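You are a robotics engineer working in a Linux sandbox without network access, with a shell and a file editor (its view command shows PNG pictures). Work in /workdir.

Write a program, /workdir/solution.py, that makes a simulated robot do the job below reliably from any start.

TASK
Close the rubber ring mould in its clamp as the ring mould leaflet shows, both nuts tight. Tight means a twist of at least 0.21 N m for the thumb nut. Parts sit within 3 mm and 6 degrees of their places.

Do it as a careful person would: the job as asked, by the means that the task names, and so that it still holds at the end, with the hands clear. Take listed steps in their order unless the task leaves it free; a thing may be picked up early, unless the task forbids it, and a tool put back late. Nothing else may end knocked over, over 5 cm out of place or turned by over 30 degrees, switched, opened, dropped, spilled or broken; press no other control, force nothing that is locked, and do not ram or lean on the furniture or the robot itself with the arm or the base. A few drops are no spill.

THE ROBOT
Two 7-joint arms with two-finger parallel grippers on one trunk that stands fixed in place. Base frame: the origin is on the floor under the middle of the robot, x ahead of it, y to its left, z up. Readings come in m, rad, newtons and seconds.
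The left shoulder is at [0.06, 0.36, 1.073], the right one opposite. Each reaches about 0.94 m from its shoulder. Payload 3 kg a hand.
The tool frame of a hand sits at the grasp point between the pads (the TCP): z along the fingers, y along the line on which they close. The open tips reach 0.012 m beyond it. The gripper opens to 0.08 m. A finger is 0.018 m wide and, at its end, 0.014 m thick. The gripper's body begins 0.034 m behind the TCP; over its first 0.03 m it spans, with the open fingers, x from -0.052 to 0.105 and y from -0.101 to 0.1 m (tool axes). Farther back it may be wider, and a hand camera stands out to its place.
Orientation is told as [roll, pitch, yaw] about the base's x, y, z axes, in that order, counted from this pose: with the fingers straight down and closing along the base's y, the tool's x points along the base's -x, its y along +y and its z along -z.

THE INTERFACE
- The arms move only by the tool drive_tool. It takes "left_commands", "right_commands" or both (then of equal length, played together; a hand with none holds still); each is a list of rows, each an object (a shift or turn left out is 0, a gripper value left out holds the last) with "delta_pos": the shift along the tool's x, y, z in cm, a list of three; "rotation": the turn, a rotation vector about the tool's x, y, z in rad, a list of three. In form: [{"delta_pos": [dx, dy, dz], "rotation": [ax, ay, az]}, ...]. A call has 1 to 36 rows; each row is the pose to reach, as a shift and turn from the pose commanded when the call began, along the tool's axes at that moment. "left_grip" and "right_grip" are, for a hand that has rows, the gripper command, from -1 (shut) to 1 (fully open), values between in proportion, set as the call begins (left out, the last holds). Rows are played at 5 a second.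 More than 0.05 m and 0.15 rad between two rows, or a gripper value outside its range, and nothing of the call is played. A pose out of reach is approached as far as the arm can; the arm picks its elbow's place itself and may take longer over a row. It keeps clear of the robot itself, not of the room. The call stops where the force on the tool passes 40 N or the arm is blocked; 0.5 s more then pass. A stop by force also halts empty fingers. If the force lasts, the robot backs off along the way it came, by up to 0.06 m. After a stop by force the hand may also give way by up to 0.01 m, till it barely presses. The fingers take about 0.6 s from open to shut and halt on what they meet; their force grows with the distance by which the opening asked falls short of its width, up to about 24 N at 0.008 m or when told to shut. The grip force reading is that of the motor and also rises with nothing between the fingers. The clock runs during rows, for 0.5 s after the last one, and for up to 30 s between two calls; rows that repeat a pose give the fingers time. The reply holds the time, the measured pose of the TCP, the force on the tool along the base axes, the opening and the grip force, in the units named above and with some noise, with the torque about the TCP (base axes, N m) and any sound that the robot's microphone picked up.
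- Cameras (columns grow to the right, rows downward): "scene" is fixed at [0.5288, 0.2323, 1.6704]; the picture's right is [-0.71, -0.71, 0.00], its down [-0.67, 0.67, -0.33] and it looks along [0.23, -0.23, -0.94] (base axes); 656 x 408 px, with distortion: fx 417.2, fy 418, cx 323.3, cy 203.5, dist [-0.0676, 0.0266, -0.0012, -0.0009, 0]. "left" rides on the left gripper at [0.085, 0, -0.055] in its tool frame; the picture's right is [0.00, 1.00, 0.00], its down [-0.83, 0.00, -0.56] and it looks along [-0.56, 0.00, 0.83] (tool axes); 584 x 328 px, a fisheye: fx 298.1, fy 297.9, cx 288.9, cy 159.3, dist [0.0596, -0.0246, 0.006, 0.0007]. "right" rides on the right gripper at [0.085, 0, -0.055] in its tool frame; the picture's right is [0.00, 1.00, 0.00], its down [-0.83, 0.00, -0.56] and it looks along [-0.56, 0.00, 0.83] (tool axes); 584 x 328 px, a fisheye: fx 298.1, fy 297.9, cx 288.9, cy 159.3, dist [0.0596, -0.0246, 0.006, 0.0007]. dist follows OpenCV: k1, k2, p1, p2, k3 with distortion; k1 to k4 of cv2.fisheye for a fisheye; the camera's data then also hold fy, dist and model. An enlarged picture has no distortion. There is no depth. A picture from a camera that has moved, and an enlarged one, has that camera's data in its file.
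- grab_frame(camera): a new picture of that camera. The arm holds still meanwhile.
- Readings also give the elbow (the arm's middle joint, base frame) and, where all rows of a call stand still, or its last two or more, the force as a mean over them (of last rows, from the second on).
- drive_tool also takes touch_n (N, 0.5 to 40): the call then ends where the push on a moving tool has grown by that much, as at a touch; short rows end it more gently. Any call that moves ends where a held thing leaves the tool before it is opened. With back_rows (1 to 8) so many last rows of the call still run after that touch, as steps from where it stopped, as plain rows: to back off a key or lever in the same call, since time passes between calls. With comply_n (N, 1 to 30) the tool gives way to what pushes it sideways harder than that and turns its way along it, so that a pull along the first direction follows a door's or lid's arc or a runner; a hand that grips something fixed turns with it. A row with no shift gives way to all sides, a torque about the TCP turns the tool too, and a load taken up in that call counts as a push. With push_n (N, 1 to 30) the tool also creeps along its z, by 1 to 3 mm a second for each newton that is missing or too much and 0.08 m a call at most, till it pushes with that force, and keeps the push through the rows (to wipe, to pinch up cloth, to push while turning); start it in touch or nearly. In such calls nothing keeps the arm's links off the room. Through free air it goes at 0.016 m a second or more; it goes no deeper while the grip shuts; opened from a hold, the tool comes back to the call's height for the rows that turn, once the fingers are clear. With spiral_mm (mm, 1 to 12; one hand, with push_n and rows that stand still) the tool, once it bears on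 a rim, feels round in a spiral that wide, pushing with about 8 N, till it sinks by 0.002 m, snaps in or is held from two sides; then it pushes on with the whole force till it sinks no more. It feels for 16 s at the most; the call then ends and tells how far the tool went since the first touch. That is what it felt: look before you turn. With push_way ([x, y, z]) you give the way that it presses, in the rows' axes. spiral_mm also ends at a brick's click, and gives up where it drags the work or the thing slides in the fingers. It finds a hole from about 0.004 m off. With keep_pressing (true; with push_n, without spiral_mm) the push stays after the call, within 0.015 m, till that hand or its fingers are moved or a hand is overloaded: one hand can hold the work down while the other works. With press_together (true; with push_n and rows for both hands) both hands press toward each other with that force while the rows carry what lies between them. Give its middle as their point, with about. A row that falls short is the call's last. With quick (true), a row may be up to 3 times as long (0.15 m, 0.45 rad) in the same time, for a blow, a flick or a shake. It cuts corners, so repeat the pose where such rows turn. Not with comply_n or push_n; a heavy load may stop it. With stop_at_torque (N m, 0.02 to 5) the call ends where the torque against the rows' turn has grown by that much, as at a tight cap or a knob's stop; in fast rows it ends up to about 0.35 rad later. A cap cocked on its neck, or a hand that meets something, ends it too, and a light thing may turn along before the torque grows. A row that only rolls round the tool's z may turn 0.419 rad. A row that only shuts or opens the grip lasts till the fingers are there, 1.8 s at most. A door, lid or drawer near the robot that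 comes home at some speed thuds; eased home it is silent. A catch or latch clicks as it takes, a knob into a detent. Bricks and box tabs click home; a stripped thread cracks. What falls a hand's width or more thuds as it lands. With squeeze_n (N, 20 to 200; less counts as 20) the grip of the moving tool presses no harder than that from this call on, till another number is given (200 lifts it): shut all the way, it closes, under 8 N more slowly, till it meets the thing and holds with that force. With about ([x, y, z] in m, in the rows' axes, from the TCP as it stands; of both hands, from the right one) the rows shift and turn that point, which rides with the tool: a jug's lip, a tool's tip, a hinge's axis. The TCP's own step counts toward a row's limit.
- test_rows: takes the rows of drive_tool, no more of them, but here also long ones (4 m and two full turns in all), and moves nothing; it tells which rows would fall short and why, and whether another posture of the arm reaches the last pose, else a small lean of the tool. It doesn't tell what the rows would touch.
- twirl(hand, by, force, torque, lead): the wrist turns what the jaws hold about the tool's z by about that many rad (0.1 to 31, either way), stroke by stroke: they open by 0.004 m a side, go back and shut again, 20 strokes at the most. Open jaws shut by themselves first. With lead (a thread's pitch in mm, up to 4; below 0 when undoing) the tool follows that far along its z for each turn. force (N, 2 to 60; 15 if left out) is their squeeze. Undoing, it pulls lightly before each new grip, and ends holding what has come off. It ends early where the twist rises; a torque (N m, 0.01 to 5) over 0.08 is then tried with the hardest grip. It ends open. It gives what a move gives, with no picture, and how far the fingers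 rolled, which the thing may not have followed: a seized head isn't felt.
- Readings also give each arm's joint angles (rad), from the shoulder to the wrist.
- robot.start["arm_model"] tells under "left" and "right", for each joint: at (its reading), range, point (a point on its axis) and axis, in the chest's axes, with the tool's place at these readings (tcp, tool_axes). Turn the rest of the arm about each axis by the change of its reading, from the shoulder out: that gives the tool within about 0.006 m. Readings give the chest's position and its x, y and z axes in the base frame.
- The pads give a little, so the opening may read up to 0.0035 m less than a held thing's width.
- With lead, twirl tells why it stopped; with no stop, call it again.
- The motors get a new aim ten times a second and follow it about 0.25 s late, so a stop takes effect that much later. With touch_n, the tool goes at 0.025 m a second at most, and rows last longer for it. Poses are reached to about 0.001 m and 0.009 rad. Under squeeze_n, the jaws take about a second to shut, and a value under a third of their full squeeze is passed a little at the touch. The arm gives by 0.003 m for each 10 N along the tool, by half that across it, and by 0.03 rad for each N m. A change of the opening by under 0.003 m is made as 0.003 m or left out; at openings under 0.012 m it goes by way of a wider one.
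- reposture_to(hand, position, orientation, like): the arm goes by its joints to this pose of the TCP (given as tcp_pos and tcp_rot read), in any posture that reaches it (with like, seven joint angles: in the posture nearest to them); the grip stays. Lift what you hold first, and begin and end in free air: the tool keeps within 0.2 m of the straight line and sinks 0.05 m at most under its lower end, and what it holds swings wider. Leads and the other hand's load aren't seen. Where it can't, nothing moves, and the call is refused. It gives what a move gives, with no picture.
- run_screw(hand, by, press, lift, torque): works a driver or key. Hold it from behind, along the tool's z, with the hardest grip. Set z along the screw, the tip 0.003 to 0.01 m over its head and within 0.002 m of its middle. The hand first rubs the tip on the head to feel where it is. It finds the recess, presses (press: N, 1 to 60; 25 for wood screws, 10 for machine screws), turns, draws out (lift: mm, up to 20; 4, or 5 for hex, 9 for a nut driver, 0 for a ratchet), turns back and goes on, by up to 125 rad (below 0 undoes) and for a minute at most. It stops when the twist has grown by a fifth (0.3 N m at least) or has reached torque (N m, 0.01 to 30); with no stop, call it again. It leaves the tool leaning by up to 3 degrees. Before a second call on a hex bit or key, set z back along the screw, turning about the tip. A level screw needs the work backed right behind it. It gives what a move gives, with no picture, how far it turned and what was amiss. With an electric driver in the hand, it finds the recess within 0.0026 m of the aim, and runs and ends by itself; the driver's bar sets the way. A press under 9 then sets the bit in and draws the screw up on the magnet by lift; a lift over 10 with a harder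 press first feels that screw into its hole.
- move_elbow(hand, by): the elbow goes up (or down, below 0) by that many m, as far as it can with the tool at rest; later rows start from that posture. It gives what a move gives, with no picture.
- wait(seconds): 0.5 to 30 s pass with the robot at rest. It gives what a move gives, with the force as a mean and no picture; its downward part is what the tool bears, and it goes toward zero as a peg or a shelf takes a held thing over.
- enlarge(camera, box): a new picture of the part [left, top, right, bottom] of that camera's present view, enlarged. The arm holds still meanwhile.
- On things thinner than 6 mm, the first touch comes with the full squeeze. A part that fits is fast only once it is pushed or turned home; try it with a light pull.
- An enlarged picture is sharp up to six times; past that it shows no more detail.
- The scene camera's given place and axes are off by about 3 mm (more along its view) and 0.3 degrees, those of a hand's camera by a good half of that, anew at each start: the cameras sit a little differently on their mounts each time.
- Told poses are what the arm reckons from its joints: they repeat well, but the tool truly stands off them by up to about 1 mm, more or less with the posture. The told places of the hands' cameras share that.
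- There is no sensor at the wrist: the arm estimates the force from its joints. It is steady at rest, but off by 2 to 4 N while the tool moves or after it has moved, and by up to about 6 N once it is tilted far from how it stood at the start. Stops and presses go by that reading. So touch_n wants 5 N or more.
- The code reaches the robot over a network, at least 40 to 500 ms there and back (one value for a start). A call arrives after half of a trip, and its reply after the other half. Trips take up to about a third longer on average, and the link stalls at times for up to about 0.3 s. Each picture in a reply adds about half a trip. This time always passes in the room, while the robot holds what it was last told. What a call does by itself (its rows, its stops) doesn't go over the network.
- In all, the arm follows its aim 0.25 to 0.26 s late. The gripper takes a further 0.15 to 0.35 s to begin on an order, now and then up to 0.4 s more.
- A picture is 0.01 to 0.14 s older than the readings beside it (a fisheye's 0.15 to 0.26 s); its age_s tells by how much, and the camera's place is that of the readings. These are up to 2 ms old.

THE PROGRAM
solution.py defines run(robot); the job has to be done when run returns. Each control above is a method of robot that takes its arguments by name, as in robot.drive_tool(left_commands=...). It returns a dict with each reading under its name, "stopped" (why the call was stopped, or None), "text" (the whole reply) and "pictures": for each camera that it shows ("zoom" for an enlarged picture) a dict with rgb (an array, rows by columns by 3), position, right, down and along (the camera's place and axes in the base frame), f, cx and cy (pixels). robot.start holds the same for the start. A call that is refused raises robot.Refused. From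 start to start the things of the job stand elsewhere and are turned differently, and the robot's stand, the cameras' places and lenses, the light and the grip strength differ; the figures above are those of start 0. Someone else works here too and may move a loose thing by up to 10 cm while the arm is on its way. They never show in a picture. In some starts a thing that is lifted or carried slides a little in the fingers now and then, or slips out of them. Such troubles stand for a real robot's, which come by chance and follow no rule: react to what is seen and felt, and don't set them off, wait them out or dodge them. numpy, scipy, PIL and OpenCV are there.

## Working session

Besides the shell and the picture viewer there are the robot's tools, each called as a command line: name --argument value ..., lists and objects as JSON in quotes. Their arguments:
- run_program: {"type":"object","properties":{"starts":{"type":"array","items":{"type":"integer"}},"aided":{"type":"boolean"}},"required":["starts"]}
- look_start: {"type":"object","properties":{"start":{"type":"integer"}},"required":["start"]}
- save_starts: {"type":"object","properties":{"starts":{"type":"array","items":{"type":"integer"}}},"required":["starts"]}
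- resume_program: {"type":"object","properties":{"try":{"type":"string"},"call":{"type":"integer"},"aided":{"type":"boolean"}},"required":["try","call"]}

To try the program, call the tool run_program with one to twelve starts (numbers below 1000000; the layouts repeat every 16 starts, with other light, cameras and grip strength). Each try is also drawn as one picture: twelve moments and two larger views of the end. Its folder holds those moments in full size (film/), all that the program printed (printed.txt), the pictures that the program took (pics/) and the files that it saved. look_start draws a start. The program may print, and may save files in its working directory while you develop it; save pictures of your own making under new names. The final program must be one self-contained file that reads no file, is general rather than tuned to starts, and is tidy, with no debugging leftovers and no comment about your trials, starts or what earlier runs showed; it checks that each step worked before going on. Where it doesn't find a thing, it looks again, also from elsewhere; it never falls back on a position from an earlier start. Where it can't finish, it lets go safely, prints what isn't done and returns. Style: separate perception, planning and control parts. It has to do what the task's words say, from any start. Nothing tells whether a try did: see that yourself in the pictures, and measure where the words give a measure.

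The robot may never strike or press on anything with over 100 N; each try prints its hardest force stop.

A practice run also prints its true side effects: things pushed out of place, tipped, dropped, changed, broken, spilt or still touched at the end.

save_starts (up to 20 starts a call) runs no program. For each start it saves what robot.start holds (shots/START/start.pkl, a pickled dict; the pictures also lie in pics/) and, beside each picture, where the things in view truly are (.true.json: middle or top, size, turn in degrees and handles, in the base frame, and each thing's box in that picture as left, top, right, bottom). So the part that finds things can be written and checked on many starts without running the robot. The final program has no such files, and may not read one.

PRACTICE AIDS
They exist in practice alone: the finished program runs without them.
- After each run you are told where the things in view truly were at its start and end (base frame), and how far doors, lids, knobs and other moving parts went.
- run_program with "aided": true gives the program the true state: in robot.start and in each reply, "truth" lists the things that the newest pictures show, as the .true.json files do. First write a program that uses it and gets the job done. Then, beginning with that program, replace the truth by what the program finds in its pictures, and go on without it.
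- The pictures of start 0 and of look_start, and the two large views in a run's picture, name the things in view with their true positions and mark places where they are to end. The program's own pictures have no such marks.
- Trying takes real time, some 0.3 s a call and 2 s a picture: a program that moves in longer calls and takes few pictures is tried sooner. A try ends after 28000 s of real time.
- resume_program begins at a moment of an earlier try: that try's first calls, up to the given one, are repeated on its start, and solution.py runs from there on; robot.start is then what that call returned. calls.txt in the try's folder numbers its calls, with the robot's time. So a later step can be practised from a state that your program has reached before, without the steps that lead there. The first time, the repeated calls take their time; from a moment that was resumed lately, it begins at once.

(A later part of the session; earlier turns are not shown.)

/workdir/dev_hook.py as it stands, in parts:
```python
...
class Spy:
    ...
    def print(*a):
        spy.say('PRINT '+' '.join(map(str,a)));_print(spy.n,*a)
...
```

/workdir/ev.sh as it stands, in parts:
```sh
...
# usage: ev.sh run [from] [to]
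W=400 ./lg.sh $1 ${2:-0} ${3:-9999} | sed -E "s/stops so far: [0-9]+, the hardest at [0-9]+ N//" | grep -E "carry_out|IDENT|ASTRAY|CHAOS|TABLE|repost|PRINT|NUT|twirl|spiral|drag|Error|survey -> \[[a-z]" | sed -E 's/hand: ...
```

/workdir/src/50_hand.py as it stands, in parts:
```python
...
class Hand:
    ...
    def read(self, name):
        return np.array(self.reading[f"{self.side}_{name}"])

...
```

run_program --starts '[92,153,156,157,158,163,164,167]' --aided true

```text
start 92: the program ran to its end; ended at 2038 s after 737 calls; force stops 0; side effects: none; picture: runs/071_start92/film.png
truly, at the start (base frame, m): mould clamp middle [0.694, -0.078, 0.776], turned -88.0 degrees; yellow mould half middle [0.547, 0.078, 0.748], turned -173.0 degrees; pink mould half middle [0.542, -0.234, 0.748], turned 172.0 degrees; pressure plate middle [0.818, -0.199, 0.744], turned -97.0 degrees; slim brass core middle [0.617, -0.1, 0.751], turned -31.0 degrees; stout brass core middle [0.575, -0.173, 0.751], turned -58.0 degrees; brass sprue bush middle [0.573, -0.067, 0.757], turned -160.0 degrees; thumb nut middle [0.51, -0.04, 0.747], turned 25.0 degrees; thumb nut middle [0.617, -0.262, 0.747], turned 4.0 degrees; black case middle [0.63, 0.21, 0.749], turned -94.0 degrees; white card box right front ear middle [0.583, 0.292, 0.741], turned to -0.0 degrees (shut 90.0, open 0.0)
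truly, at the end (base frame, m): mould clamp middle [0.69, -0.079, 0.776], turned -89.0 degrees; yellow mould half middle [0.691, -0.078, 0.76], turned -89.0 degrees; pink mould half middle [0.691, -0.078, 0.776], turned -89.0 degrees; pressure plate middle [0.691, -0.078, 0.788], turned -89.0 degrees; slim brass core middle [0.691, -0.061, 0.771], turned 44.0 degrees; stout brass core middle [0.691, -0.094, 0.771], turned -85.0 degrees; brass sprue bush middle [0.643, -0.076, 0.755], turned -74.0 degrees; thumb nut middle [0.689, -0.023, 0.799], turned -108.0 degrees; thumb nut middle [0.691, -0.135, 0.799], turned -84.0 degrees; white card box inner wall middle [0.536, 0.4, 0.741], turned to 0.0 degrees (shut 90.0, open 0.0); white card box left front ear middle [0.583, 0.508, 0.741], turned to -0.0 degrees (shut 90.0, open 0.0); white card box wall top middle [0.56, 0.4, 0.741], turned to -0.0 degrees (shut 90.0, open 0.0); white card box front wall middle [0.585, 0.4, 0.741], turned to -0.0 degrees (shut 90.0, open 0.0); red case middle [0.63, 0.59, 0.749], turned -85.0 degrees; white card box left side middle [0.668, 0.508, 0.741], turned to 0.0 degrees (shut 90.0, open 0.0); white card box right front ear middle [0.583, 0.292, 0.741], turned to -0.0 degrees (shut 90.0, open 0.0)
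truly, parts that move: white card box right front ear turns from 90 (shut) to 0 (open) degrees: -0 at the start, -0 to -0 on the way, -0 at the end; white card box inner wall turns from 90 (shut) to 0 (open) degrees: 0 at the start, 0 to 0 on the way, 0 at the end; white card box left front ear turns from 90 (shut) to 0 (open) degrees: -0 at the start, -0 to -0 on the way, -0 at the end; white card box wall top turns from 90 (shut) to 0 (open) degrees: -0 at the start, -0 to -0 on the way, -0 at the end; white card box front wall turns from 90 (shut) to 0 (open) degrees: -0 at the start, -0 to -0 on the way, -0 at the end; white card box left side turns from 90 (shut) to 0 (open) degrees: 0 at the start, 0 to 0 on the way, 0 at the end; white card box right side turns from 90 (shut) to 0 (open) degrees: 0 at the start, 0 to 0 on the way, 0 at the end; white card box right back ear turns from 90 (shut) to 0 (open) degrees: 0 at the start, 0 to 0 on the way, 0 at the end
68 Set back: the stout core is not where it was.
332 Set back: the part slipped out of the fingers.
361 Set back: the fingers did not close on the sprue bush.
394 Set back: the fingers did not close on the sprue bush.
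424 Set back: the fingers did not close on the sprue bush.
477 Set back: the fingers did not close on the sprue bush.
508 Set back: the fingers did not close on the sprue bush.
542 Set back: the fingers did not close on the sprue bush.
574 Set back: the fingers did not close on the sprue bush.
603 Set back: the sprue bush is not where it was.
637 Set back: the fingers did not close on the sprue bush.
667 Set back: the fingers did not close on the sprue bush.
702 Set back: the fingers did not close on the sprue bush.
734 Set back: the fingers did not close on the sprue bush.
737 Not done: the sprue bush is not in its place.

start 153: the program ran to its end; ended at 2672 s after 901 calls; force stops 0; side effects: mould bush on the floor; picture: runs/071_start153/film.png
truly, at the start (base frame, m): mould clamp middle [0.725, 0.063, 0.776], turned -87.0 degrees; yellow mould half middle [0.534, 0.032, 0.748], turned -69.0 degrees; pink mould half middle [0.728, -0.109, 0.748], turned 93.0 degrees; pressure plate middle [0.625, 0.238, 0.744], turned -118.0 degrees; slim brass core middle [0.809, 0.039, 0.751], turned -24.0 degrees; stout brass core middle [0.506, 0.238, 0.751], turned -26.0 degrees; brass sprue bush middle [0.588, 0.124, 0.757], turned -15.0 degrees; thumb nut middle [0.547, -0.118, 0.747], turned 142.0 degrees; thumb nut middle [0.811, 0.121, 0.747], turned 45.0 degrees; black case middle [0.63, 0.36, 0.749], turned -94.0 degrees; white card box right front ear middle [0.583, 0.442, 0.741], turned to -0.0 degrees (shut 90.0, open 0.0); orange case middle [0.72, 0.355, 0.749], turned -82.0 degrees; white card box right side middle [0.668, 0.442, 0.741], turned to 0.0 degrees (shut 90.0, open 0.0); white card box inner wall middle [0.536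, 0.55, 0.741], turned to 0.0 degrees (shut 90.0, open 0.0); white card box wall top middle [0.56, 0.55, 0.741], turned to -0.0 degrees (shut 90.0, open 0.0); bush block middle [0.77, 0.19, 0.75], turned -90.0 degrees
truly, at the end (base frame, m): mould clamp middle [0.724, 0.064, 0.776], turned -89.0 degrees; yellow mould half middle [0.725, 0.063, 0.76], turned -89.0 degrees; pink mould half middle [0.726, 0.063, 0.776], turned -89.0 degrees; pressure plate middle [0.725, 0.064, 0.788], turned -89.0 degrees; slim brass core middle [0.725, 0.08, 0.771], turned 80.0 degrees; stout brass core middle [0.726, 0.047, 0.771], turned -24.0 degrees; brass sprue bush middle [0.502, 0.162, 0.008], turned 70.0 degrees; thumb nut middle [0.723, 0.12, 0.799], turned 34.0 degrees; thumb nut middle [0.725, 0.008, 0.799], turned -2.0 degrees; bush block middle [0.77, 0.19, 0.75], turned -90.0 degrees; orange case middle [0.72, 0.355, 0.749], turned -82.0 degrees; black case middle [0.63, 0.36, 0.749], turned -94.0 degrees; ring mould leaflet middle [1.009, 0.062, 0.873], turned -92.0 degrees; white card box right side middle [0.668, 0.442, 0.741], turned to 0.0 degrees (shut 90.0, open 0.0); white card box right back ear middle [0.751, 0.442, 0.741], turned to 0.0 degrees (shut 90.0, open 0.0)
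truly, parts that move: white card box right front ear turns from 90 (shut) to 0 (open) degrees: -0 at the start, -0 to -0 on the way, -0 at the end; white card box right side turns from 90 (shut) to 0 (open) degrees: 0 at the start, 0 to 0 on the way, 0 at the end; white card box inner wall turns from 90 (shut) to 0 (open) degrees: 0 at the start, 0 to 0 on the way, 0 at the end; white card box wall top turns from 90 (shut) to 0 (open) degrees: -0 at the start, -0 to -0 on the way, -0 at the end; white card box front wall turns from 90 (shut) to 0 (open) degrees: -0 at the start, -0 to -0 on the way, -0 at the end; white card box left front ear turns from 90 (shut) to 0 (open) degrees: -0 at the start, -0 to -0 on the way, -0 at the end; white card box right back ear turns from 90 (shut) to 0 (open) degrees: 0 at the start, 0 to 0 on the way, 0 at the end; white card box right lid wing turns from 90 (shut) to 0 (open) degrees: 0 at the start, 0 to 0 on the way, 0 at the end
140 Set back: the clamp is not where it was.
382 Planning anew: the sprue bush lies otherwise than was planned for.
470 Set back: the sprue bush is not where it was left.
542 Set back: the sprue bush was not found.
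615 Set back: the sprue bush cannot be brought to its place.
677 Set back: the sprue bush was not found.
750 Set back: the sprue bush was not found.
820 Set back: the sprue bush cannot be brought to its place.
891 Set back: the sprue bush was not found.
901 EXC KeyboardInterrupt('cap')

start 156: the program ran to its end; ended at 1036 s after 325 calls; force stops 0; side effects: none; picture: runs/071_start156/film.png
truly, at the start (base frame, m): mould clamp middle [0.694, -0.078, 0.776], turned -88.0 degrees; yellow mould half middle [0.547, 0.078, 0.748], turned -173.0 degrees; pink mould half middle [0.542, -0.234, 0.748], turned 172.0 degrees; pressure plate middle [0.818, -0.199, 0.744], turned -97.0 degrees; slim brass core middle [0.617, -0.1, 0.751], turned -31.0 degrees; stout brass core middle [0.575, -0.173, 0.751], turned -58.0 degrees; brass sprue bush middle [0.573, -0.067, 0.757], turned -160.0 degrees; thumb nut middle [0.51, -0.04, 0.747], turned 25.0 degrees; thumb nut middle [0.617, -0.262, 0.747], turned 4.0 degrees; black case middle [0.63, 0.21, 0.749], turned -94.0 degrees; orange case middle [0.72, 0.205, 0.749], turned -82.0 degrees; bush block middle [0.77, 0.04, 0.75], turned -90.0 degrees; white card box right side middle [0.668, 0.292, 0.741], turned to 0.0 degrees (shut 90.0, open 0.0); white card box right front ear middle [0.583, 0.292, 0.741], turned to -0.0 degrees (shut 90.0, open 0.0); white card box right back ear middle [0.751, 0.292, 0.741], turned to 0.0 degrees (shut 90.0, open 0.0); white card box right lid wing middle [0.832, 0.302, 0.741], turned to 0.0 degrees (shut 90.0, open 0.0)
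truly, at the end (base frame, m): mould clamp middle [0.691, -0.078, 0.776], turned -89.0 degrees; yellow mould half middle [0.691, -0.078, 0.76], turned -89.0 degrees; pink mould half middle [0.692, -0.077, 0.776], turned -89.0 degrees; pressure plate middle [0.692, -0.077, 0.788], turned -89.0 degrees; slim brass core middle [0.691, -0.061, 0.771], turned 44.0 degrees; stout brass core middle [0.692, -0.093, 0.771], turned -56.0 degrees; brass sprue bush middle [0.675, -0.077, 0.789], turned -161.0 degrees; thumb nut middle [0.69, -0.022, 0.799], turned -115.0 degrees; thumb nut middle [0.692, -0.134, 0.799], turned -65.0 degrees; white card box inner wall middle [0.536, 0.4, 0.741], turned to 0.0 degrees (shut 90.0, open 0.0); white card box left front ear middle [0.583, 0.508, 0.741], turned to -0.0 degrees (shut 90.0, open 0.0); white card box wall top middle [0.56, 0.4, 0.741], turned to -0.0 degrees (shut 90.0, open 0.0); white card box front wall middle [0.585, 0.4, 0.741], turned to -0.0 degrees (shut 90.0, open 0.0); red case middle [0.63, 0.59, 0.749], turned -85.0 degrees; white card box left side middle [0.668, 0.508, 0.741], turned to 0.0 degrees (shut 90.0, open 0.0); white card box right front ear middle [0.583, 0.292, 0.741], turned to -0.0 degrees (shut 90.0, open 0.0)
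truly, parts that move: white card box right side turns from 90 (shut) to 0 (open) degrees: 0 at the start, 0 to 0 on the way, 0 at the end; white card box right front ear turns from 90 (shut) to 0 (open) degrees: -0 at the start, -0 to -0 on the way, -0 at the end; white card box right back ear turns from 90 (shut) to 0 (open) degrees: 0 at the start, 0 to 0 on the way, 0 at the end; white card box right lid wing turns from 90 (shut) to 0 (open) degrees: 0 at the start, 0 to 0 on the way, 0 at the end; white card box inner wall turns from 90 (shut) to 0 (open) degrees: 0 at the start, 0 to 0 on the way, 0 at the end; white card box left front ear turns from 90 (shut) to 0 (open) degrees: -0 at the start, -0 to -0 on the way, -0 at the end; white card box wall top turns from 90 (shut) to 0 (open) degrees: -0 at the start, -0 to -0 on the way, -0 at the end; white card box front wall turns from 90 (shut) to 0 (open) degrees: -0 at the start, -0 to -0 on the way, -0 at the end
325 The mould is closed and both nuts are tight.

start 157: the program ran to its end; ended at 1082 s after 331 calls; force stops 0; side effects: none; picture: runs/071_start157/film.png
truly, at the start (base frame, m): mould clamp middle [0.695, 0.005, 0.776], turned -99.0 degrees; yellow mould half middle [0.746, 0.225, 0.748], turned -159.0 degrees; pink mould half middle [0.792, -0.131, 0.748], turned -94.0 degrees; pressure plate middle [0.516, 0.187, 0.744], turned 107.0 degrees; slim brass core middle [0.615, 0.149, 0.751], turned -56.0 degrees; stout brass core middle [0.527, -0.106, 0.751], turned -22.0 degrees; brass sprue bush middle [0.711, 0.153, 0.757], turned 134.0 degrees; thumb nut middle [0.817, -0.029, 0.747], turned 23.0 degrees; thumb nut middle [0.573, -0.001, 0.747],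 turned -131.0 degrees; black case middle [0.63, 0.31, 0.749], turned -94.0 degrees; white card box right front ear middle [0.583, 0.392, 0.741], turned to -0.0 degrees (shut 90.0, open 0.0); orange case middle [0.72, 0.305, 0.749], turned -82.0 degrees; white card box right side middle [0.668, 0.392, 0.741], turned to 0.0 degrees (shut 90.0, open 0.0); white card box right back ear middle [0.751, 0.392, 0.741], turned to 0.0 degrees (shut 90.0, open 0.0); white card box front wall middle [0.585, 0.5, 0.741], turned to -0.0 degrees (shut 90.0, open 0.0); white card box wall top middle [0.56, 0.5, 0.741], turned to -0.0 degrees (shut 90.0, open 0.0)
truly, at the end (base frame, m): mould clamp middle [0.692, 0.005, 0.776], turned -100.0 degrees; yellow mould half middle [0.692, 0.005, 0.76], turned -100.0 degrees; pink mould half middle [0.692, 0.005, 0.776], turned -100.0 degrees; pressure plate middle [0.692, 0.006, 0.788], turned 81.0 degrees; slim brass core middle [0.695, 0.022, 0.771], turned -47.0 degrees; stout brass core middle [0.69, -0.011, 0.771], turned -18.0 degrees; brass sprue bush middle [0.676, 0.008, 0.789], turned 139.0 degrees; thumb nut middle [0.683, -0.05, 0.799], turned -126.0 degrees; thumb nut middle [0.701, 0.061, 0.799], turned 167.0 degrees; white card box inner wall middle [0.536, 0.5, 0.741], turned to 0.0 degrees (shut 90.0, open 0.0); white card box wall top middle [0.56, 0.5, 0.741], turned to -0.0 degrees (shut 90.0, open 0.0); white card box front wall middle [0.585, 0.5, 0.741], turned to -0.0 degrees (shut 90.0, open 0.0); white card box right front ear middle [0.583, 0.392, 0.741], turned to -0.0 degrees (shut 90.0, open 0.0); white card box left front ear middle [0.583, 0.608, 0.741], turned to -0.0 degrees (shut 90.0, open 0.0);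 white card box middle [0.668, 0.5, 0.741], turned -90.0 degrees
truly, parts that move: white card box right front ear turns from 90 (shut) to 0 (open) degrees: -0 at the start, -0 to -0 on the way, -0 at the end; white card box right side turns from 90 (shut) to 0 (open) degrees: 0 at the start, 0 to 0 on the way, 0 at the end; white card box right back ear turns from 90 (shut) to 0 (open) degrees: 0 at the start, 0 to 0 on the way, 0 at the end; white card box front wall turns from 90 (shut) to 0 (open) degrees: -0 at the start, -0 to -0 on the way, -0 at the end; white card box wall top turns from 90 (shut) to 0 (open) degrees: -0 at the start, -0 to -0 on the way, -0 at the end; white card box inner wall turns from 90 (shut) to 0 (open) degrees: 0 at the start, 0 to 0 on the way, 0 at the end; white card box left front ear turns from 90 (shut) to 0 (open) degrees: -0 at the start, -0 to -0 on the way, -0 at the end; white card box right lid wing turns from 90 (shut) to 0 (open) degrees: 0 at the start, 0 to 0 on the way, 0 at the end
331 The mould is closed and both nuts are tight.

start 158: the program ran to its end; ended at 1229 s after 354 calls; force stops 1, the hardest at 52 N; side effects: none; picture: runs/071_start158/film.png
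truly, at the start (base frame, m): mould clamp middle [0.63, -0.084, 0.776], turned -90.0 degrees; yellow mould half middle [0.559, 0.101, 0.748], turned 46.0 degrees; pink mould half middle [0.694, -0.223, 0.748], turned -54.0 degrees; pressure plate middle [0.472, -0.291, 0.744], turned 8.0 degrees; slim brass core middle [0.71, -0.025, 0.751], turned -26.0 degrees; stout brass core middle [0.766, -0.081, 0.751], turned -162.0 degrees; brass sprue bush middle [0.434, 0.136, 0.757], turned -38.0 degrees; thumb nut middle [0.513, -0.054, 0.747], turned -27.0 degrees; thumb nut middle [0.514, -0.142, 0.747], turned 94.0 degrees; black case middle [0.53, 0.21, 0.749], turned -94.0 degrees; orange case middle [0.62, 0.205, 0.749], turned -82.0 degrees; white card box right front ear middle [0.483, 0.292, 0.741], turned to -0.0 degrees (shut 90.0, open 0.0); white card box right side middle [0.568, 0.292, 0.741], turned to 0.0 degrees (shut 90.0, open 0.0); white card box right back ear middle [0.651, 0.292, 0.741], turned to 0.0 degrees (shut 90.0, open 0.0); bush block middle [0.67, 0.04, 0.75], turned -90.0 degrees; white card box front wall middle [0.485, 0.4, 0.741], turned to -0.0 degrees (shut 90.0, open 0.0)
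truly, at the end (base frame, m): mould clamp middle [0.625, -0.086, 0.776], turned -93.0 degrees; yellow mould half middle [0.625, -0.086, 0.76], turned -93.0 degrees; pink mould half middle [0.626, -0.087, 0.776], turned -93.0 degrees; pressure plate middle [0.625, -0.085, 0.788], turned 87.0 degrees; slim brass core middle [0.627, -0.069, 0.771], turned 31.0 degrees; stout brass core middle [0.625, -0.102, 0.771], turned -135.0 degrees; brass sprue bush middle [0.609, -0.086, 0.789], turned -42.0 degrees; thumb nut middle [0.628, -0.03, 0.799], turned -118.0 degrees; thumb nut middle [0.622, -0.142, 0.799], turned -2.0 degrees; white card box left front ear middle [0.483, 0.508, 0.741], turned to -0.0 degrees (shut 90.0, open 0.0); white card box inner wall middle [0.436, 0.4, 0.741], turned to 0.0 degrees (shut 90.0, open 0.0); white card box wall top middle [0.46, 0.4, 0.741], turned to -0.0 degrees (shut 90.0, open 0.0); white card box front wall middle [0.485, 0.4, 0.741], turned to -0.0 degrees (shut 90.0, open 0.0); red case middle [0.53, 0.59, 0.749], turned -85.0 degrees; white card box left side middle [0.568, 0.508, 0.741], turned to 0.0 degrees (shut 90.0, open 0.0); white card box middle [0.568, 0.4, 0.741], turned -90.0 degrees
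truly, parts that move: white card box right front ear turns from 90 (shut) to 0 (open) degrees: -0 at the start, -0 to -0 on the way, -0 at the end; white card box right side turns from 90 (shut) to 0 (open) degrees: 0 at the start, 0 to 0 on the way, 0 at the end; white card box right back ear turns from 90 (shut) to 0 (open) degrees: 0 at the start, 0 to 0 on the way, 0 at the end; white card box front wall turns from 90 (shut) to 0 (open) degrees: -0 at the start, -0 to -0 on the way, -0 at the end; white card box left front ear turns from 90 (shut) to 0 (open) degrees: -0 at the start, -0 to -0 on the way, -0 at the end; white card box inner wall turns from 90 (shut) to 0 (open) degrees: 0 at the start, 0 to 0 on the way, 0 at the end; white card box wall top turns from 90 (shut) to 0 (open) degrees: -0 at the start, -0 to -0 on the way, -0 at the end; white card box left side turns from 90 (shut) to 0 (open) degrees: 0 at the start, 0 to 0 on the way, 0 at the end
354 The mould is closed and both nuts are tight.

start 163: the program ran to its end; ended at 2140 s after 673 calls; force stops 0; side effects: none; picture: runs/071_start163/film.png
truly, at the start (base frame, m): mould clamp middle [0.559, -0.043, 0.776], turned 38.0 degrees; yellow mould half middle [0.479, 0.184, 0.748], turned -167.0 degrees; pink mould half middle [0.632, -0.213, 0.748], turned 62.0 degrees; pressure plate middle [0.608, 0.179, 0.744], turned 179.0 degrees; slim brass core middle [0.396, -0.037, 0.751], turned -170.0 degrees; stout brass core middle [0.689, -0.122, 0.751], turned 23.0 degrees; brass sprue bush middle [0.703, -0.001, 0.757], turned 166.0 degrees; thumb nut middle [0.564, 0.09, 0.747], turned 109.0 degrees; thumb nut middle [0.519, -0.217, 0.747], turned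 164.0 degrees; bush block middle [0.67, 0.09, 0.75], turned -90.0 degrees; black case middle [0.53, 0.26, 0.749], turned -94.0 degrees; orange case middle [0.62, 0.255, 0.749], turned -82.0 degrees; white card box right front ear middle [0.483, 0.342, 0.741], turned to -0.0 degrees (shut 90.0, open 0.0); white card box right side middle [0.568, 0.342, 0.741], turned to 0.0 degrees (shut 90.0, open 0.0); white card box right back ear middle [0.651, 0.342, 0.741], turned to 0.0 degrees (shut 90.0, open 0.0)
truly, at the end (base frame, m): mould clamp middle [0.557, -0.04, 0.776], turned 37.0 degrees; yellow mould half middle [0.557, -0.04, 0.76], turned 38.0 degrees; pink mould half middle [0.558, -0.04, 0.776], turned 38.0 degrees; pressure plate middle [0.557, -0.04, 0.788], turned 38.0 degrees; slim brass core middle [0.544, -0.05, 0.771], turned -176.0 degrees; stout brass core middle [0.57, -0.03, 0.771], turned 22.0 degrees; brass sprue bush middle [0.569, -0.053, 0.789], turned 159.0 degrees; thumb nut middle [0.512, -0.074, 0.799], turned 57.0 degrees; thumb nut middle [0.601, -0.006, 0.799], turned 61.0 degrees; white card box inner wall middle [0.436, 0.45, 0.741], turned to 0.0 degrees (shut 90.0, open 0.0); white card box wall top middle [0.46, 0.45, 0.741], turned to -0.0 degrees (shut 90.0, open 0.0); white card box front wall middle [0.485, 0.45, 0.741], turned to -0.0 degrees (shut 90.0, open 0.0); white card box left front ear middle [0.483, 0.558, 0.741], turned to -0.0 degrees (shut 90.0, open 0.0); white card box right front ear middle [0.483, 0.342, 0.741], turned to -0.0 degrees (shut 90.0, open 0.0); red case middle [0.53, 0.64, 0.749], turned -85.0 degrees; white card box middle [0.568, 0.45, 0.741], turned -90.0 degrees
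truly, parts that move: white card box right front ear turns from 90 (shut) to 0 (open) degrees: -0 at the start, -0 to -0 on the way, -0 at the end; white card box right side turns from 90 (shut) to 0 (open) degrees: 0 at the start, 0 to 0 on the way, 0 at the end; white card box right back ear turns from 90 (shut) to 0 (open) degrees: 0 at the start, 0 to 0 on the way, 0 at the end; white card box inner wall turns from 90 (shut) to 0 (open) degrees: 0 at the start, 0 to 0 on the way, 0 at the end; white card box wall top turns from 90 (shut) to 0 (open) degrees: -0 at the start, -0 to -0 on the way, -0 at the end; white card box front wall turns from 90 (shut) to 0 (open) degrees: -0 at the start, -0 to -0 on the way, -0 at the end; white card box left front ear turns from 90 (shut) to 0 (open) degrees: -0 at the start, -0 to -0 on the way, -0 at the end; white card box right lid wing turns from 90 (shut) to 0 (open) degrees: 0 at the start, 0 to 0 on the way, 0 at the end
24 Set back: the views of the yellow mould half do not agree.
159 Set back: the clamp is not where it was.
214 Set back: the part slipped out of the fingers.
292 Set back: the clamp is not where it was.
446 Set back: the part slipped out of the fingers.
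673 The mould is closed and both nuts are tight.

start 164: the program ran to its end; ended at 988 s after 327 calls; force stops 0; side effects: none; picture: runs/071_start164/film.png
truly, at the start (base frame, m): mould clamp middle [0.729, 0.117, 0.776], turned 162.0 degrees; yellow mould half middle [0.507, 0.245, 0.748], turned -46.0 degrees; pink mould half middle [0.7, -0.009, 0.748], turned 68.0 degrees; pressure plate middle [0.554, 0.003, 0.744], turned -71.0 degrees; slim brass core middle [0.779, 0.254, 0.751], turned -33.0 degrees; stout brass core middle [0.817, 0.241, 0.751], turned 173.0 degrees; brass sprue bush middle [0.527, 0.129, 0.757], turned -31.0 degrees; thumb nut middle [0.469, -0.045, 0.747], turned -11.0 degrees; thumb nut middle [0.508, -0.107, 0.747], turned 20.0 degrees; black case middle [0.58, 0.41, 0.749], turned -94.0 degrees; orange case middle [0.67, 0.405, 0.749], turned -82.0 degrees; bush block middle [0.72, 0.24, 0.75], turned -90.0 degrees; white card box right front ear middle [0.533, 0.492, 0.741], turned to -0.0 degrees (shut 90.0, open 0.0); white card box right side middle [0.618, 0.492, 0.741], turned to 0.0 degrees (shut 90.0, open 0.0); white card box right back ear middle [0.701, 0.492, 0.741], turned to 0.0 degrees (shut 90.0, open 0.0); white card box front wall middle [0.535, 0.6, 0.741], turned to -0.0 degrees (shut 90.0, open 0.0)
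truly, at the end (base frame, m): mould clamp middle [0.727, 0.116, 0.776], turned 161.0 degrees; yellow mould half middle [0.726, 0.116, 0.76], turned 161.0 degrees; pink mould half middle [0.726, 0.116, 0.776], turned 161.0 degrees; pressure plate middle [0.727, 0.116, 0.788], turned -19.0 degrees; slim brass core middle [0.742, 0.111, 0.771], turned -34.0 degrees; stout brass core middle [0.711, 0.121, 0.771], turned 170.0 degrees; brass sprue bush middle [0.732, 0.132, 0.789], turned -34.0 degrees; thumb nut middle [0.779, 0.097, 0.799], turned -97.0 degrees; thumb nut middle [0.674, 0.135, 0.799], turned -56.0 degrees; white card box inner wall middle [0.486, 0.6, 0.741], turned to 0.0 degrees (shut 90.0, open 0.0); white card box right front ear middle [0.533, 0.492, 0.741], turned to -0.0 degrees (shut 90.0, open 0.0); white card box wall top middle [0.51, 0.6, 0.741], turned to -0.0 degrees (shut 90.0, open 0.0); white card box front wall middle [0.535, 0.6, 0.741], turned to -0.0 degrees (shut 90.0, open 0.0); black case middle [0.58, 0.41, 0.749], turned -94.0 degrees; white card box right side middle [0.618, 0.492, 0.741], turned to 0.0 degrees (shut 90.0, open 0.0); white card box left front ear middle [0.533, 0.708, 0.741], turned to -0.0 degrees (shut 90.0, open 0.0)
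truly, parts that move: white card box right front ear turns from 90 (shut) to 0 (open) degrees: -0 at the start, -0 to -0 on the way, -0 at the end; white card box right side turns from 90 (shut) to 0 (open) degrees: 0 at the start, 0 to 0 on the way, 0 at the end; white card box right back ear turns from 90 (shut) to 0 (open) degrees: 0 at the start, 0 to 0 on the way, 0 at the end; white card box front wall turns from 90 (shut) to 0 (open) degrees: -0 at the start, -0 to -0 on the way, -0 at the end; white card box inner wall turns from 90 (shut) to 0 (open) degrees: 0 at the start, 0 to 0 on the way, 0 at the end; white card box wall top turns from 90 (shut) to 0 (open) degrees: -0 at the start, -0 to -0 on the way, -0 at the end; white card box left front ear turns from 90 (shut) to 0 (open) degrees: -0 at the start, -0 to -0 on the way, -0 at the end; white card box right lid wing turns from 90 (shut) to 0 (open) degrees: 0 at the start, 0 to 0 on the way, 0 at the end
327 The mould is closed and both nuts are tight.

start 167: the program ran to its end; ended at 1114 s after 331 calls; force stops 0; side effects: none; picture: runs/071_start167/film.png
truly, at the start (base frame, m): mould clamp middle [0.688, 0.02, 0.776], turned -165.0 degrees; yellow mould half middle [0.543, -0.004, 0.748], turned 15.0 degrees; pink mould half middle [0.62, -0.116, 0.748], turned -41.0 degrees; pressure plate middle [0.475, 0.147, 0.744], turned -81.0 degrees; slim brass core middle [0.458, 0.262, 0.751], turned -91.0 degrees; stout brass core middle [0.543, -0.119, 0.751], turned 146.0 degrees; brass sprue bush middle [0.71, 0.204, 0.757], turned 140.0 degrees; thumb nut middle [0.471, -0.136, 0.747], turned -5.0 degrees; thumb nut middle [0.745, -0.182, 0.747], turned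 157.0 degrees; black case middle [0.53, 0.31, 0.749], turned -94.0 degrees; white card box right front ear middle [0.483, 0.392, 0.741], turned to -0.0 degrees (shut 90.0, open 0.0); orange case middle [0.62, 0.305, 0.749], turned -82.0 degrees; white card box right side middle [0.568, 0.392, 0.741], turned to 0.0 degrees (shut 90.0, open 0.0); bush block middle [0.67, 0.14, 0.75], turned -90.0 degrees; white card box right back ear middle [0.651, 0.392, 0.741], turned to 0.0 degrees (shut 90.0, open 0.0); ring mould leaflet middle [0.919, 0.016, 0.873], turned -87.0 degrees
truly, at the end (base frame, m): mould clamp middle [0.686, 0.02, 0.776], turned -166.0 degrees; yellow mould half middle [0.687, 0.02, 0.76], turned -166.0 degrees; pink mould half middle [0.687, 0.02, 0.776], turned -166.0 degrees; pressure plate middle [0.686, 0.019, 0.788], turned -166.0 degrees; slim brass core middle [0.703, 0.024, 0.771], turned -92.0 degrees; stout brass core middle [0.671, 0.016, 0.771], turned 146.0 degrees; brass sprue bush middle [0.683, 0.036, 0.789], turned 140.0 degrees; thumb nut middle [0.632, 0.007, 0.799], turned -80.0 degrees; thumb nut middle [0.74, 0.033, 0.799], turned 80.0 degrees; white card box inner wall middle [0.436, 0.5, 0.741], turned to 0.0 degrees (shut 90.0, open 0.0); white card box wall top middle [0.46, 0.5, 0.741], turned to -0.0 degrees (shut 90.0, open 0.0); white card box front wall middle [0.485, 0.5, 0.741], turned to -0.0 degrees (shut 90.0, open 0.0); white card box right front ear middle [0.483, 0.392, 0.741], turned to -0.0 degrees (shut 90.0, open 0.0); white card box left front ear middle [0.483, 0.608, 0.741], turned to -0.0 degrees (shut 90.0, open 0.0); white card box middle [0.568, 0.5, 0.741], turned -90.0 degrees; white card box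 right side middle [0.568, 0.392, 0.741], turned to 0.0 degrees (shut 90.0, open 0.0)
truly, parts that move: white card box right front ear turns from 90 (shut) to 0 (open) degrees: -0 at the start, -0 to -0 on the way, -0 at the end; white card box right side turns from 90 (shut) to 0 (open) degrees: 0 at the start, 0 to 0 on the way, 0 at the end; white card box right back ear turns from 90 (shut) to 0 (open) degrees: 0 at the start, 0 to 0 on the way, 0 at the end; white card box inner wall turns from 90 (shut) to 0 (open) degrees: 0 at the start, 0 to 0 on the way, 0 at the end; white card box wall top turns from 90 (shut) to 0 (open) degrees: -0 at the start, -0 to -0 on the way, -0 at the end; white card box front wall turns from 90 (shut) to 0 (open) degrees: -0 at the start, -0 to -0 on the way, -0 at the end; white card box left front ear turns from 90 (shut) to 0 (open) degrees: -0 at the start, -0 to -0 on the way, -0 at the end; white card box left side turns from 90 (shut) to 0 (open) degrees: 0 at the start, 0 to 0 on the way, 0 at the end
331 The mould is closed and both nuts are tight.
```

```bash
cd /workdir; cat > /tmp/ang.py <<'E'
import re,sys,ast
for r in sys.argv[1:]:
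    L=open(f'/workdir/runs/{r}/log.txt').read().split('\n'); prev=None; out=[]; act=[]
    for l in L:
        if ' twirl ' in l:
            t=re.search(r"'torque': ([\d.]+)",l).group(1); act.append('T'+t+('R' if 'rose' in l else ''))
        elif re.match(r'\s*\d+\s+\d+ wring',l): pend='W'
        elif 'drive_tool' in l and re.search(r'w=2[6-9]\.\d',l) and prev is not None and len(act)<8: act.append(re.search(r'w=2([6-9]\.\d)',l).group(1))
        m=re.search(r'NUT ok=(\w+) play=(\S+) (\[.*\])',l)
        if m:
            T=ast.literal_eval(m.group(3)); p=[t for t in T if t[0]=='press']; n=[t[3] for t in T if t[0]=='thumb']
            if len(n)==2 and p:
                cur=[a-p[0][3] for a in n]
                if prev is not None and act and not act[0].startswith('T0.08'):
                    d=[int((a-b+30)%360-30) for a,b in zip(prev,cur)]; out.append(f"  {' '.join(act):32s} adv {d} play {m.group(2)}")
                prev=cur; act=[]
    print(r); print('\n'.join(out))
E
python /tmp/ang.py 071_start{92,153,156,157,158,163,164,167}
```

```text
071_start92
  T0.2R                            adv [163, 1] play -0.41
  7.1 7.4 8.6 9.3 8.6 7.4          adv [44, 0] play -0.16
  9.0 8.3 7.4 8.8 9.3 8.6          adv [0, 73] play -0.22
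  8.8 8.1 7.6 9.0 9.0 7.8          adv [20, 0] play -0.28
  8.3 8.8 7.4 8.3 9.3 8.8          adv [0, 4] play -0.35
  8.3 7.6 9.0 9.0 8.1 7.6          adv [4, -1] play -0.21
  8.8 8.8 9.3 8.3 7.4 8.8          adv [1, 17] play -0.19
  T0.45R                           adv [-1, 0] play -0.22
  T0.45R                           adv [0, 1] play -0.31
071_start153
  T0.2R                            adv [53, 0] play 0.83
  7.8 8.8 9.1 8.2 7.2 8.2          adv [74, 0] play 0.14
  9.1 8.8 7.5 7.5 8.5 9.1          adv [0, 46] play 0.60
  8.2 8.5 7.2 8.2 9.1 8.8          adv [21, 1] play -0.06
  9.1 9.1 8.8 7.2 8.2 9.1          adv [-1, 3] play 0.28
  8.5 8.8 7.2 7.5 8.8 9.1          adv [5, 0] play 0.02
  7.5 7.2 7.2 8.8 9.1 8.2          adv [0, 14] play 0.63
  T0.45R                           adv [0, 0] play 0.04
  T0.45R                           adv [1, 0] play -0.14
071_start156
  T0.2R                            adv [17, 0] play -0.23
  8.1 7.4 8.4 9.2 9.3 8.3          adv [91, 0] play -0.33
  9.3 7.4 9.0 9.3 8.6 7.4          adv [0, 60] play -0.39
  8.3 9.2 7.7 8.1 9.3 9.2          adv [23, 0] play -0.45
  7.4 8.6 7.4 9.0 9.3 8.6          adv [0, 12] play -0.46
  9.2 9.3 8.4 7.5 9.2 9.3          adv [2, 0] play -0.49
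  8.6 9.2 7.5 8.4 9.3 9.0          adv [-1, 2] play -0.41
  T0.45R                           adv [1, 0] play -0.41
  T0.45R                           adv [-1, 0] play -0.44
071_start157
  T0.2R                            adv [0, 160] play 0.67
  8.8 9.2 8.5 7.4 7.8 8.5          adv [0, 48] play 0.04
  9.2 8.3 9.2 9.0 7.6 8.3          adv [56, 0] play 0.44
  8.5 8.1 9.2 9.2 7.8 7.4          adv [0, 9] play 0.07
  8.1 8.1 9.2 9.2 7.6 8.1          adv [1, 0] play 0.47
  8.8 9.0 7.6 7.4 9.0 9.2          adv [-1, 7] play -0.14
  8.1 7.6 9.0 9.2 8.5 7.4          adv [5, 0] play 0.43
  T0.45R                           adv [0, 0] play -0.16
  T0.45R                           adv [-14, 0] play -0.17
071_start158
  T0.2R                            adv [41, -1] play 0.46
  8.8 9.0 9.5 8.4 7.7 7.9          adv [53, 0] play 0.18
  8.8 7.3 8.6 9.3 8.8 7.5          adv [-1, 102] play -0.22
  7.7 7.5 8.6 9.5 9.0 7.5          adv [7, 1] play -0.21
  7.3 8.8 9.5 8.6 7.5 8.8          adv [0, 32] play 0.60
  7.5 7.5 8.6 9.3 9.3 7.9          adv [2, 0] play -0.16
  8.8 7.9 9.3 9.3 8.2 7.9          adv [-1, 5] play -0.24
  T0.45                            adv [1, 0] play 0.64
  T0.32R                           adv [-1, -1] play -0.18
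  T0.45                            adv [1, 1] play -0.18
  T0.32R                           adv [-1, 0] play -0.19
071_start163
  T0.2R                            adv [191, 0] play 0.23
  9.1 8.9 7.5 7.2 7.2 8.2          adv [60, 0] play 0.78
  7.4 9.1 8.2 7.2 8.6 9.1          adv [0, 21] play 0.20
  8.4 7.2 7.5 8.9 9.1 7.9          adv [17, 1] play 0.83
  7.7 8.1 7.2 8.6 9.1 8.9          adv [0, 21] play -0.41
  7.9 8.1 7.5 8.7 9.1 8.2          adv [0, -1] play 0.90
  8.9 9.1 8.1 7.2 8.6 9.2          adv [1, 7] play 0.10
  T0.45R                           adv [3, -1] play 0.62
  T0.45R                           adv [0, 1] play 0.95
071_start164
  T0.2R                            adv [63, 0] play 0.54
  8.9 8.9 7.3 8.1 8.5 9.3          adv [38, 0] play 0.41
  7.3 8.5 9.3 8.9 7.7 7.3          adv [0, 43] play 0.68
  9.3 8.5 9.3 8.9 7.3 7.7          adv [16, 0] play 0.11
  7.3 8.9 7.7 8.1 9.3 8.9          adv [0, 17] play 0.50
  7.7 7.3 7.7 8.5 9.3 8.9          adv [20, 0] play 0.28
  8.9 8.9 8.1 7.7 8.9 9.3          adv [0, 5] play 0.56
  T0.45R                           adv [0, 0] play 0.40
  T0.45R                           adv [0, -1] play 0.56
071_start167
  T0.2R                            adv [0, 57] play 0.64
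  9.2 9.0 7.5 7.4 8.7 9.3          adv [0, 44] play 0.23
  7.8 8.4 9.3 9.0 7.6 8.2          adv [43, -1] play 0.36
  7.8 7.4 8.6 9.3 8.9 7.4          adv [-1, 7] play 0.28
  8.3 8.6 7.4 8.2 9.2 9.0          adv [6, 0] play 0.38
  7.4 9.2 7.7 8.0 9.0 9.2          adv [0, 17] play 0.35
  8.9 9.3 8.8 7.4 7.8 9.2          adv [14, 0] play 0.39
  T0.45R                           adv [0, 0] play 0.39
  T0.45R                           adv [0, 0] play 0.45
```

```bash
cd /workdir; awk '$1>=322 && $1<=400' runs/071_start92/log.txt | grep -v "drive_tool.*{'\(left\|right\)_grip': 1.0}" | cut -c1-260 | sed 's/np.float64//g' | head -110
```

```text
322   975   twirl r n=0 {'hand': 'right', 'by': 3.52, 'force': 60.0, 'torque': 0.45, 'lead': 1.25} p=[ 691.1 -135.4  809. ] F=[-0.4 -0.3  0.4] Mz=-0.07 w=43.2/0 j3=0.01 j7=-0.91 ez=1.26 | fingers rolled: 1.047 strokes: 2 stopped: the twist at the wrist rose to
323   977   drive_tool r n=8 {} p=[ 691.2 -135.2  854.3] F=[ 0.8 -1.1 -0.4] Mz=-0.05 w=43.2/0 j3=0.01 j7=-0.90 ez=1.28 | 
324   978   drive_tool r n=4 {'right_grip': 0.12} p=[ 692.1 -134.5  852.5] F=[-0.9  0.2 -0.2] Mz=-0.12 w=43.2/0 j3=0.05 j7=-1.07 ez=1.28 | 
325   978     fit pressure plate v1 sup=0.89 d=[-0.5 -0.3 -0.2] r=[ 0.  -0.  -0.3] err=[-0.4 -0.1 -0.3] -0.2
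325   978     fit clamp v1 sup=0.94 d=[-0.5 -0.3 -0.2] r=[ 0.  -0.  -0.3] err=[ 0.3  0.5 -0.1] -0.1
325   978     fit clamp v1 sup=0.99 d=[ 0.   0.1 -0.1] r=[0. 0. 0.] err=[ 0.3  0.6 -0.2] -0.1
325   978     fit pressure plate v1 sup=0.89 d=[-0. -0. -0.] r=[ 0. -0. -0.] err=[-0.4 -0.1 -0.3] -0.2
325   978     fit thumb nut v1 sup=0.91 d=[-0.  -0.1  0.1] r=[ 0. -0.  0.] err=[ 0.2  0.3 -0. ] 0.3
325   978     NUT ok=True play=-0.31 [('press', [0.784, 0.792], 0, -89.0), ('thumb', [0.792, 0.807], 0, -108.0), ('thumb', [0.792, 0.807], 0, -84.0)]
325   978 carry_out sprue bush right cost=0.0 host=pink mould half tilt=[0.0, 0.0]
326   981   drive_tool r n=8 {'right_grip': -0.4} p=[573.  -67.2 818.5] F=[-0.3 -0.8  0.2] Mz=0.08 w=24.2/0 j3=0.06 j7=-0.76 ez=1.31 | 
327   981     fit sprue bush v1 sup=0.90 d=[-0.1  0.4 -0.6] r=[0. 0. 0.] err=[-0.   0.1 -0.5] 0.0
328   982   drive_tool r n=4 {} p=[573.1 -67.  789.9] F=[-1.3 -0.1  0.1] Mz=0.18 w=24.2/0 j3=0.05 j7=-0.74 ez=1.29 | 
329   984   drive_tool r n=7 {'touch_n': 7.0} p=[572.9 -66.8 772.7] F=[0.4 0.4 0.4] Mz=0.07 w=24.2/0 j3=0.05 j7=-0.75 ez=1.28 | 
330   985   drive_tool r n=1 {'right_grip': -1.0} p=[572.8 -66.7 772.8] F=[0.3 0.3 0.6] Mz=0.05 w=14.9/31 j3=0.05 j7=-0.75 ez=1.28 | 
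330   985 line_up 
331   987   drive_tool r n=4 {} p=[572.7 -66.5 787.4] F=[ 0.1 -0.6 -0.8] Mz=0.14 w=14.9/31 j3=0.06 j7=-0.75 ez=1.29 | 
332   989   drive_tool r n=12 {} p=[694.1 -87.3 847.1] F=[-0.1 -1.   0. ] Mz=-0.07 w=0.0/23 j3=0.04 j7=-0.90 ez=1.26 | stopped in row 8 (right hand): the held thing left the tool; the commanded pose is now the measured one
332   989 PRINT Set back: the part slipped out of the fingers.
334   995   reposture_to r n=0 {'hand': 'right', 'position': [0.38, -0.5002, 1.073], 'orientation': [0.0, 0.0, 0.0], 'like': [-0.41, -0.5, 0.0, 2.5, 0.0, 1.1, -0.41]} p=[ 379.9 -500.4 1072.6] F=[-0.5 -0.8 -0.1] Mz=0.11 w=79.7/0 j3=0.11 j7=-0.47 ez=1.38 | 
343  1010 survey -> []
346  1022     fit pressure plate v1 sup=1.00 d=[-0.6 -0.2  0.3] r=[-0.  0. -0.] err=[-1.3 -1.   0.5] -0.2
346  1022     fit clamp v1 sup=0.96 d=[-0.  -0.  -0.2] r=[ 0. -0. -0.] err=[ 0.1 -0.1  0.1] -0.0
346  1022     fit clamp v1 sup=0.99 d=[ 0.1 -0.  -0.1] r=[ 0.  0. -0.] err=[ 0.2 -0.1 -0. ] -0.0
346  1022     fit pressure plate v1 sup=0.99 d=[-0.3 -0.   0.1] r=[ 0. -0. -0.] err=[-0.9 -0.8  0.1] -0.2
346  1022     fit sprue bush v1 sup=0.04 d=[-0.1  0.  -2.7] r=[-0. -0.  0.] err=[31.8 10.8 31.4] 0.0
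346  1022     fit sprue bush v1 sup=0.04 d=[0.  0.  1.7] r=[-0.  0. -0.] err=[31.9 10.8 38.3] 0.0
346  1022     fit sprue bush v1 sup=0.04 d=[-0.   0.  -0.7] r=[-0. -0.  0.] err=[31.9 10.8 38.4] 0.0
346  1022     fit sprue bush v1 sup=0.05 d=[ 0.1 -0.   2.1] r=[ 0.  0. -0.] err=[32.  10.8 43.7] 0.0
346  1022     fit sprue bush v1 sup=0.07 d=[-0.   0.3  0.9] r=[-0. -0.  0.] err=[31.9 11.1 45. ] 0.0
346  1022     fit sprue bush v1 sup=0.08 d=[-0.2  0.3 -1.4] r=[-0. -0.  0.] err=[31.7 11.1 45.2] 0.0
346  1022     fit sprue bush v1 sup=0.09 d=[-0.   0.1  2. ] r=[-0. -0.  0.] err=[31.9 10.9 51.1] 0.0
346  1022     fit sprue bush v1 sup=0.10 d=[-0.1  0.3 -0.3] r=[-0. -0.  0.] err=[31.8 11.1 51.2] 0.0
346  1022     fit sprue bush v1 sup=0.11 d=[-0.3  0.4 -2.7] r=[-0. -0.  0.] err=[31.6 11.2 51.3] 0.0
346  1022     fit sprue bush v1 sup=0.00 d=[ -3.9 -10.2 -12.9] r=[-19.9  20.4  -0. ] err=[33.8  6.3 16.4] 0.0
346  1022     INPLACE sprue bush False mounted=False [(-2.7, 0, 0.04), (4.2, 0, 0.04), (-15.6, 29, 0.0)]
356  1041     ASTRAY sprue bush v5 spot=[647.5 -89.7] True mid=[642.3 -89.7 754.5] lean=38 roll=-5 err=[ 0.3  0.3 -0.5] 0.0 [([0.642, -0.09, 0.755], 38)]
356  1041     fit sprue bush v5 sup=0.72 d=[ 0. -0.  0.] r=[-0.  0.  0.] err=[ 0.3  0.3 -0.5] 0.0
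356  1041 carry_out sprue bush right cost=3.1 host=None tilt=[0.5, 0.5]
357  1049   drive_tool r n=10 {'right_grip': -0.4} p=[629.9 -89.4 805.7] F=[ 0.2 -0.7  0.6] Mz=0.10 w=23.5/0 j3=0.56 j7=-1.35 ez=1.27 | 
358  1049     fit sprue bush v1 sup=0.89 d=[-0.5 -0.1 -0.6] r=[ 0.  0. -0.] err=[-0.2  0.2 -1.1] 0.0
359  1050   drive_tool r n=4 {} p=[629.2 -90.2 777.3] F=[0.2 0.2 0.4] Mz=-0.07 w=23.5/0 j3=0.52 j7=-1.29 ez=1.25 | 
360  1052   drive_tool r n=7 {'touch_n': 7.0} p=[628.3 -90.7 759.5] F=[0.6 0.4 0.1] Mz=0.13 w=23.5/0 j3=0.51 j7=-1.26 ez=1.24 | 
361  1053   drive_tool r n=1 {'right_grip': -1.0} p=[628.2 -90.7 760. ] F=[0.3 0.5 0.9] Mz=0.12 w=3.6/31 j3=0.51 j7=-1.26 ez=1.24 | 
361  1053 PRINT Set back: the fingers did not close on the sprue bush.
362  1054   drive_tool r n=1 {'right_grip': -0.71} p=[628.2 -90.7 760. ] F=[ 0.4  0.6 -0.1] Mz=0.11 w=11.8/0 j3=0.51 j7=-1.26 ez=1.24 | 
363  1057   drive_tool r n=10 {} p=[628.  -90.3 843.9] F=[ 0.7 -0.6 -1. ] Mz=-0.14 w=11.8/0 j3=0.59 j7=-1.44 ez=1.29 | 
365  1065   reposture_to r n=0 {'hand': 'right', 'position': [0.38, -0.5002, 1.073], 'orientation': [0.0, 0.0, 0.0], 'like': [-0.41, -0.5, 0.0, 2.5, 0.0, 1.1, -0.41]} p=[ 380.4 -500.6 1073.1] F=[-0.4  0.1 -0.5] Mz=0.13 w=79.9/0 j3=0.11 j7=-0.48 ez=1.38 | 
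374  1080 survey -> []
377  1093     fit pressure plate v1 sup=0.94 d=[-0.4 -0.2  0.2] r=[-0.  0.  0.] err=[-1.3 -0.9  0.7] -0.2
377  1093     fit clamp v1 sup=0.94 d=[-0.   0.1 -0.1] r=[-0.  0. -0.] err=[0.2 0.  0.2] -0.0
377  1093     fit clamp v1 sup=0.99 d=[ 0.  -0.  -0.1] r=[0. 0. 0.] err=[0.2 0.  0.2] -0.0
377  1093     fit pressure plate v1 sup=0.94 d=[-0.   0.1 -0. ] r=[-0. -0. -0.] err=[-1.  -0.6  0.4] -0.2
377  1093     fit sprue bush v1 sup=0.00 d=[0. 0. 0.] r=[0. 0. 0.] err=[31.8 12.9 34.3] 0.0
377  1093     fit sprue bush v1 sup=0.04 d=[ 0.  -0.   1.6] r=[ 0.  0. -0.] err=[31.9 12.9 38.4] 0.0
377  1093     fit sprue bush v1 sup=0.04 d=[-0.  -0.  -0.8] r=[ 0. -0.  0.] err=[31.8 12.9 38.5] 0.0
377  1093     fit sprue bush v1 sup=0.02 d=[-0.1  0.  -2.2] r=[-0. -0.  0.] err=[31.8 13.  39.7] 0.0
377  1093     fit sprue bush v1 sup=0.07 d=[-0.   0.1  1. ] r=[ 0.  0. -0.] err=[31.8 13.  45.3] 0.0
377  1093     fit sprue bush v1 sup=0.07 d=[-0.1  0.  -1.4] r=[ 0.  0. -0.] err=[31.8 13.  45.4] 0.0
377  1093     fit sprue bush v1 sup=0.11 d=[-0.   0.1  2.1] r=[ 0.  0. -0.] err=[31.8 13.  51.4] 0.0
377  1093     fit sprue bush v1 sup=0.10 d=[-0.   0.  -0.4] r=[-0. -0.  0.] err=[31.8 13.  51.4] 0.0
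377  1093     fit sprue bush v1 sup=0.10 d=[-0.1  0.  -2.9] r=[-0. -0.  0.] err=[31.8 13.  51.5] 0.0
377  1093     fit sprue bush v1 sup=0.16 d=[-12.9  -5.4  16.7] r=[  5.3 -14.7  -0.1] err=[14.7  6.1 67.4] 0.0
377  1093     INPLACE sprue bush False mounted=False [(0.0, 0, 0.0), (4.1, 0, 0.04), (33.7, 16, 0.16)]
387  1111     ASTRAY sprue bush v5 spot=[648.3 -94.1] True mid=[642.1 -92.5 754.5] lean=37 roll=-11 err=[ 0.1 -0.5 -0.5] 0.0 [([0.642, -0.092, 0.755], 38)]
387  1111     fit sprue bush v5 sup=0.81 d=[ 0.  0. -0.] r=[-0. -0. -0.] err=[ 0.2 -0.5 -0.5] 0.0
387  1111 carry_out sprue bush left cost=3.4 host=None tilt=[0.65, 0.65]
389  1126   reposture_to r n=0 {'hand': 'right', 'position': [0.38, -0.5002, 1.073], 'orientation': [0.0, 0.0, 0.0], 'like': [-0.41, -0.5, 0.0, 2.5, 0.0, 1.1, -0.41]} p=[ 380.2 -500.  1072.6] F=[-0.9  0.1 -1. ] Mz=0.15 w=79.9/0 j3=0.11 j7=-0.47 ez=1.38 | 
390  1133   drive_tool l n=32 {'left_grip': -0.4} p=[631.6 -89.1 806.1] F=[0.  1.4 0.6] Mz=0.08 w=24.0/0 j3=0.16 j7=-1.34 ez=1.23 | 
391  1133     fit sprue bush v1 sup=0.80 d=[-0.   0.1 -0.4] r=[ 0.  0. -0.] err=[ 0.1 -0.3 -0.9] 0.0
392  1135   drive_tool l n=4 {} p=[628.9 -89.3 777.5] F=[-0.9  1.1  1.6] Mz=0.02 w=24.0/0 j3=0.14 j7=-1.30 ez=1.21 | 
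393  1137   drive_tool l n=7 {'touch_n': 7.0} p=[629.2 -90.3 760.4] F=[0.9 1.6 0.6] Mz=-0.05 w=24.0/0 j3=0.13 j7=-1.28 ez=1.20 | 
394  1138   drive_tool l n=1 {'left_grip': -1.0} p=[628.5 -90.7 761.9] F=[-0.5  1.   4.2] Mz=0.00 w=0.0/23 j3=0.13 j7=-1.27 ez=1.20 | 
394  1138 PRINT Set back: the fingers did not close on the sprue bush.
395  1140   drive_tool l n=1 {'left_grip': -0.8} p=[628.3 -90.7 762. ] F=[ 1.9  1.2 -0.1] Mz=0.03 w=7.9/0 j3=0.13 j7=-1.27 ez=1.20 | 
396  1142   drive_tool l n=10 {} p=[629.1 -90.5 842.8] F=[-1.1  1.9  1. ] Mz=0.01 w=7.9/0 j3=0.19 j7=-1.43 ez=1.25 | 
```

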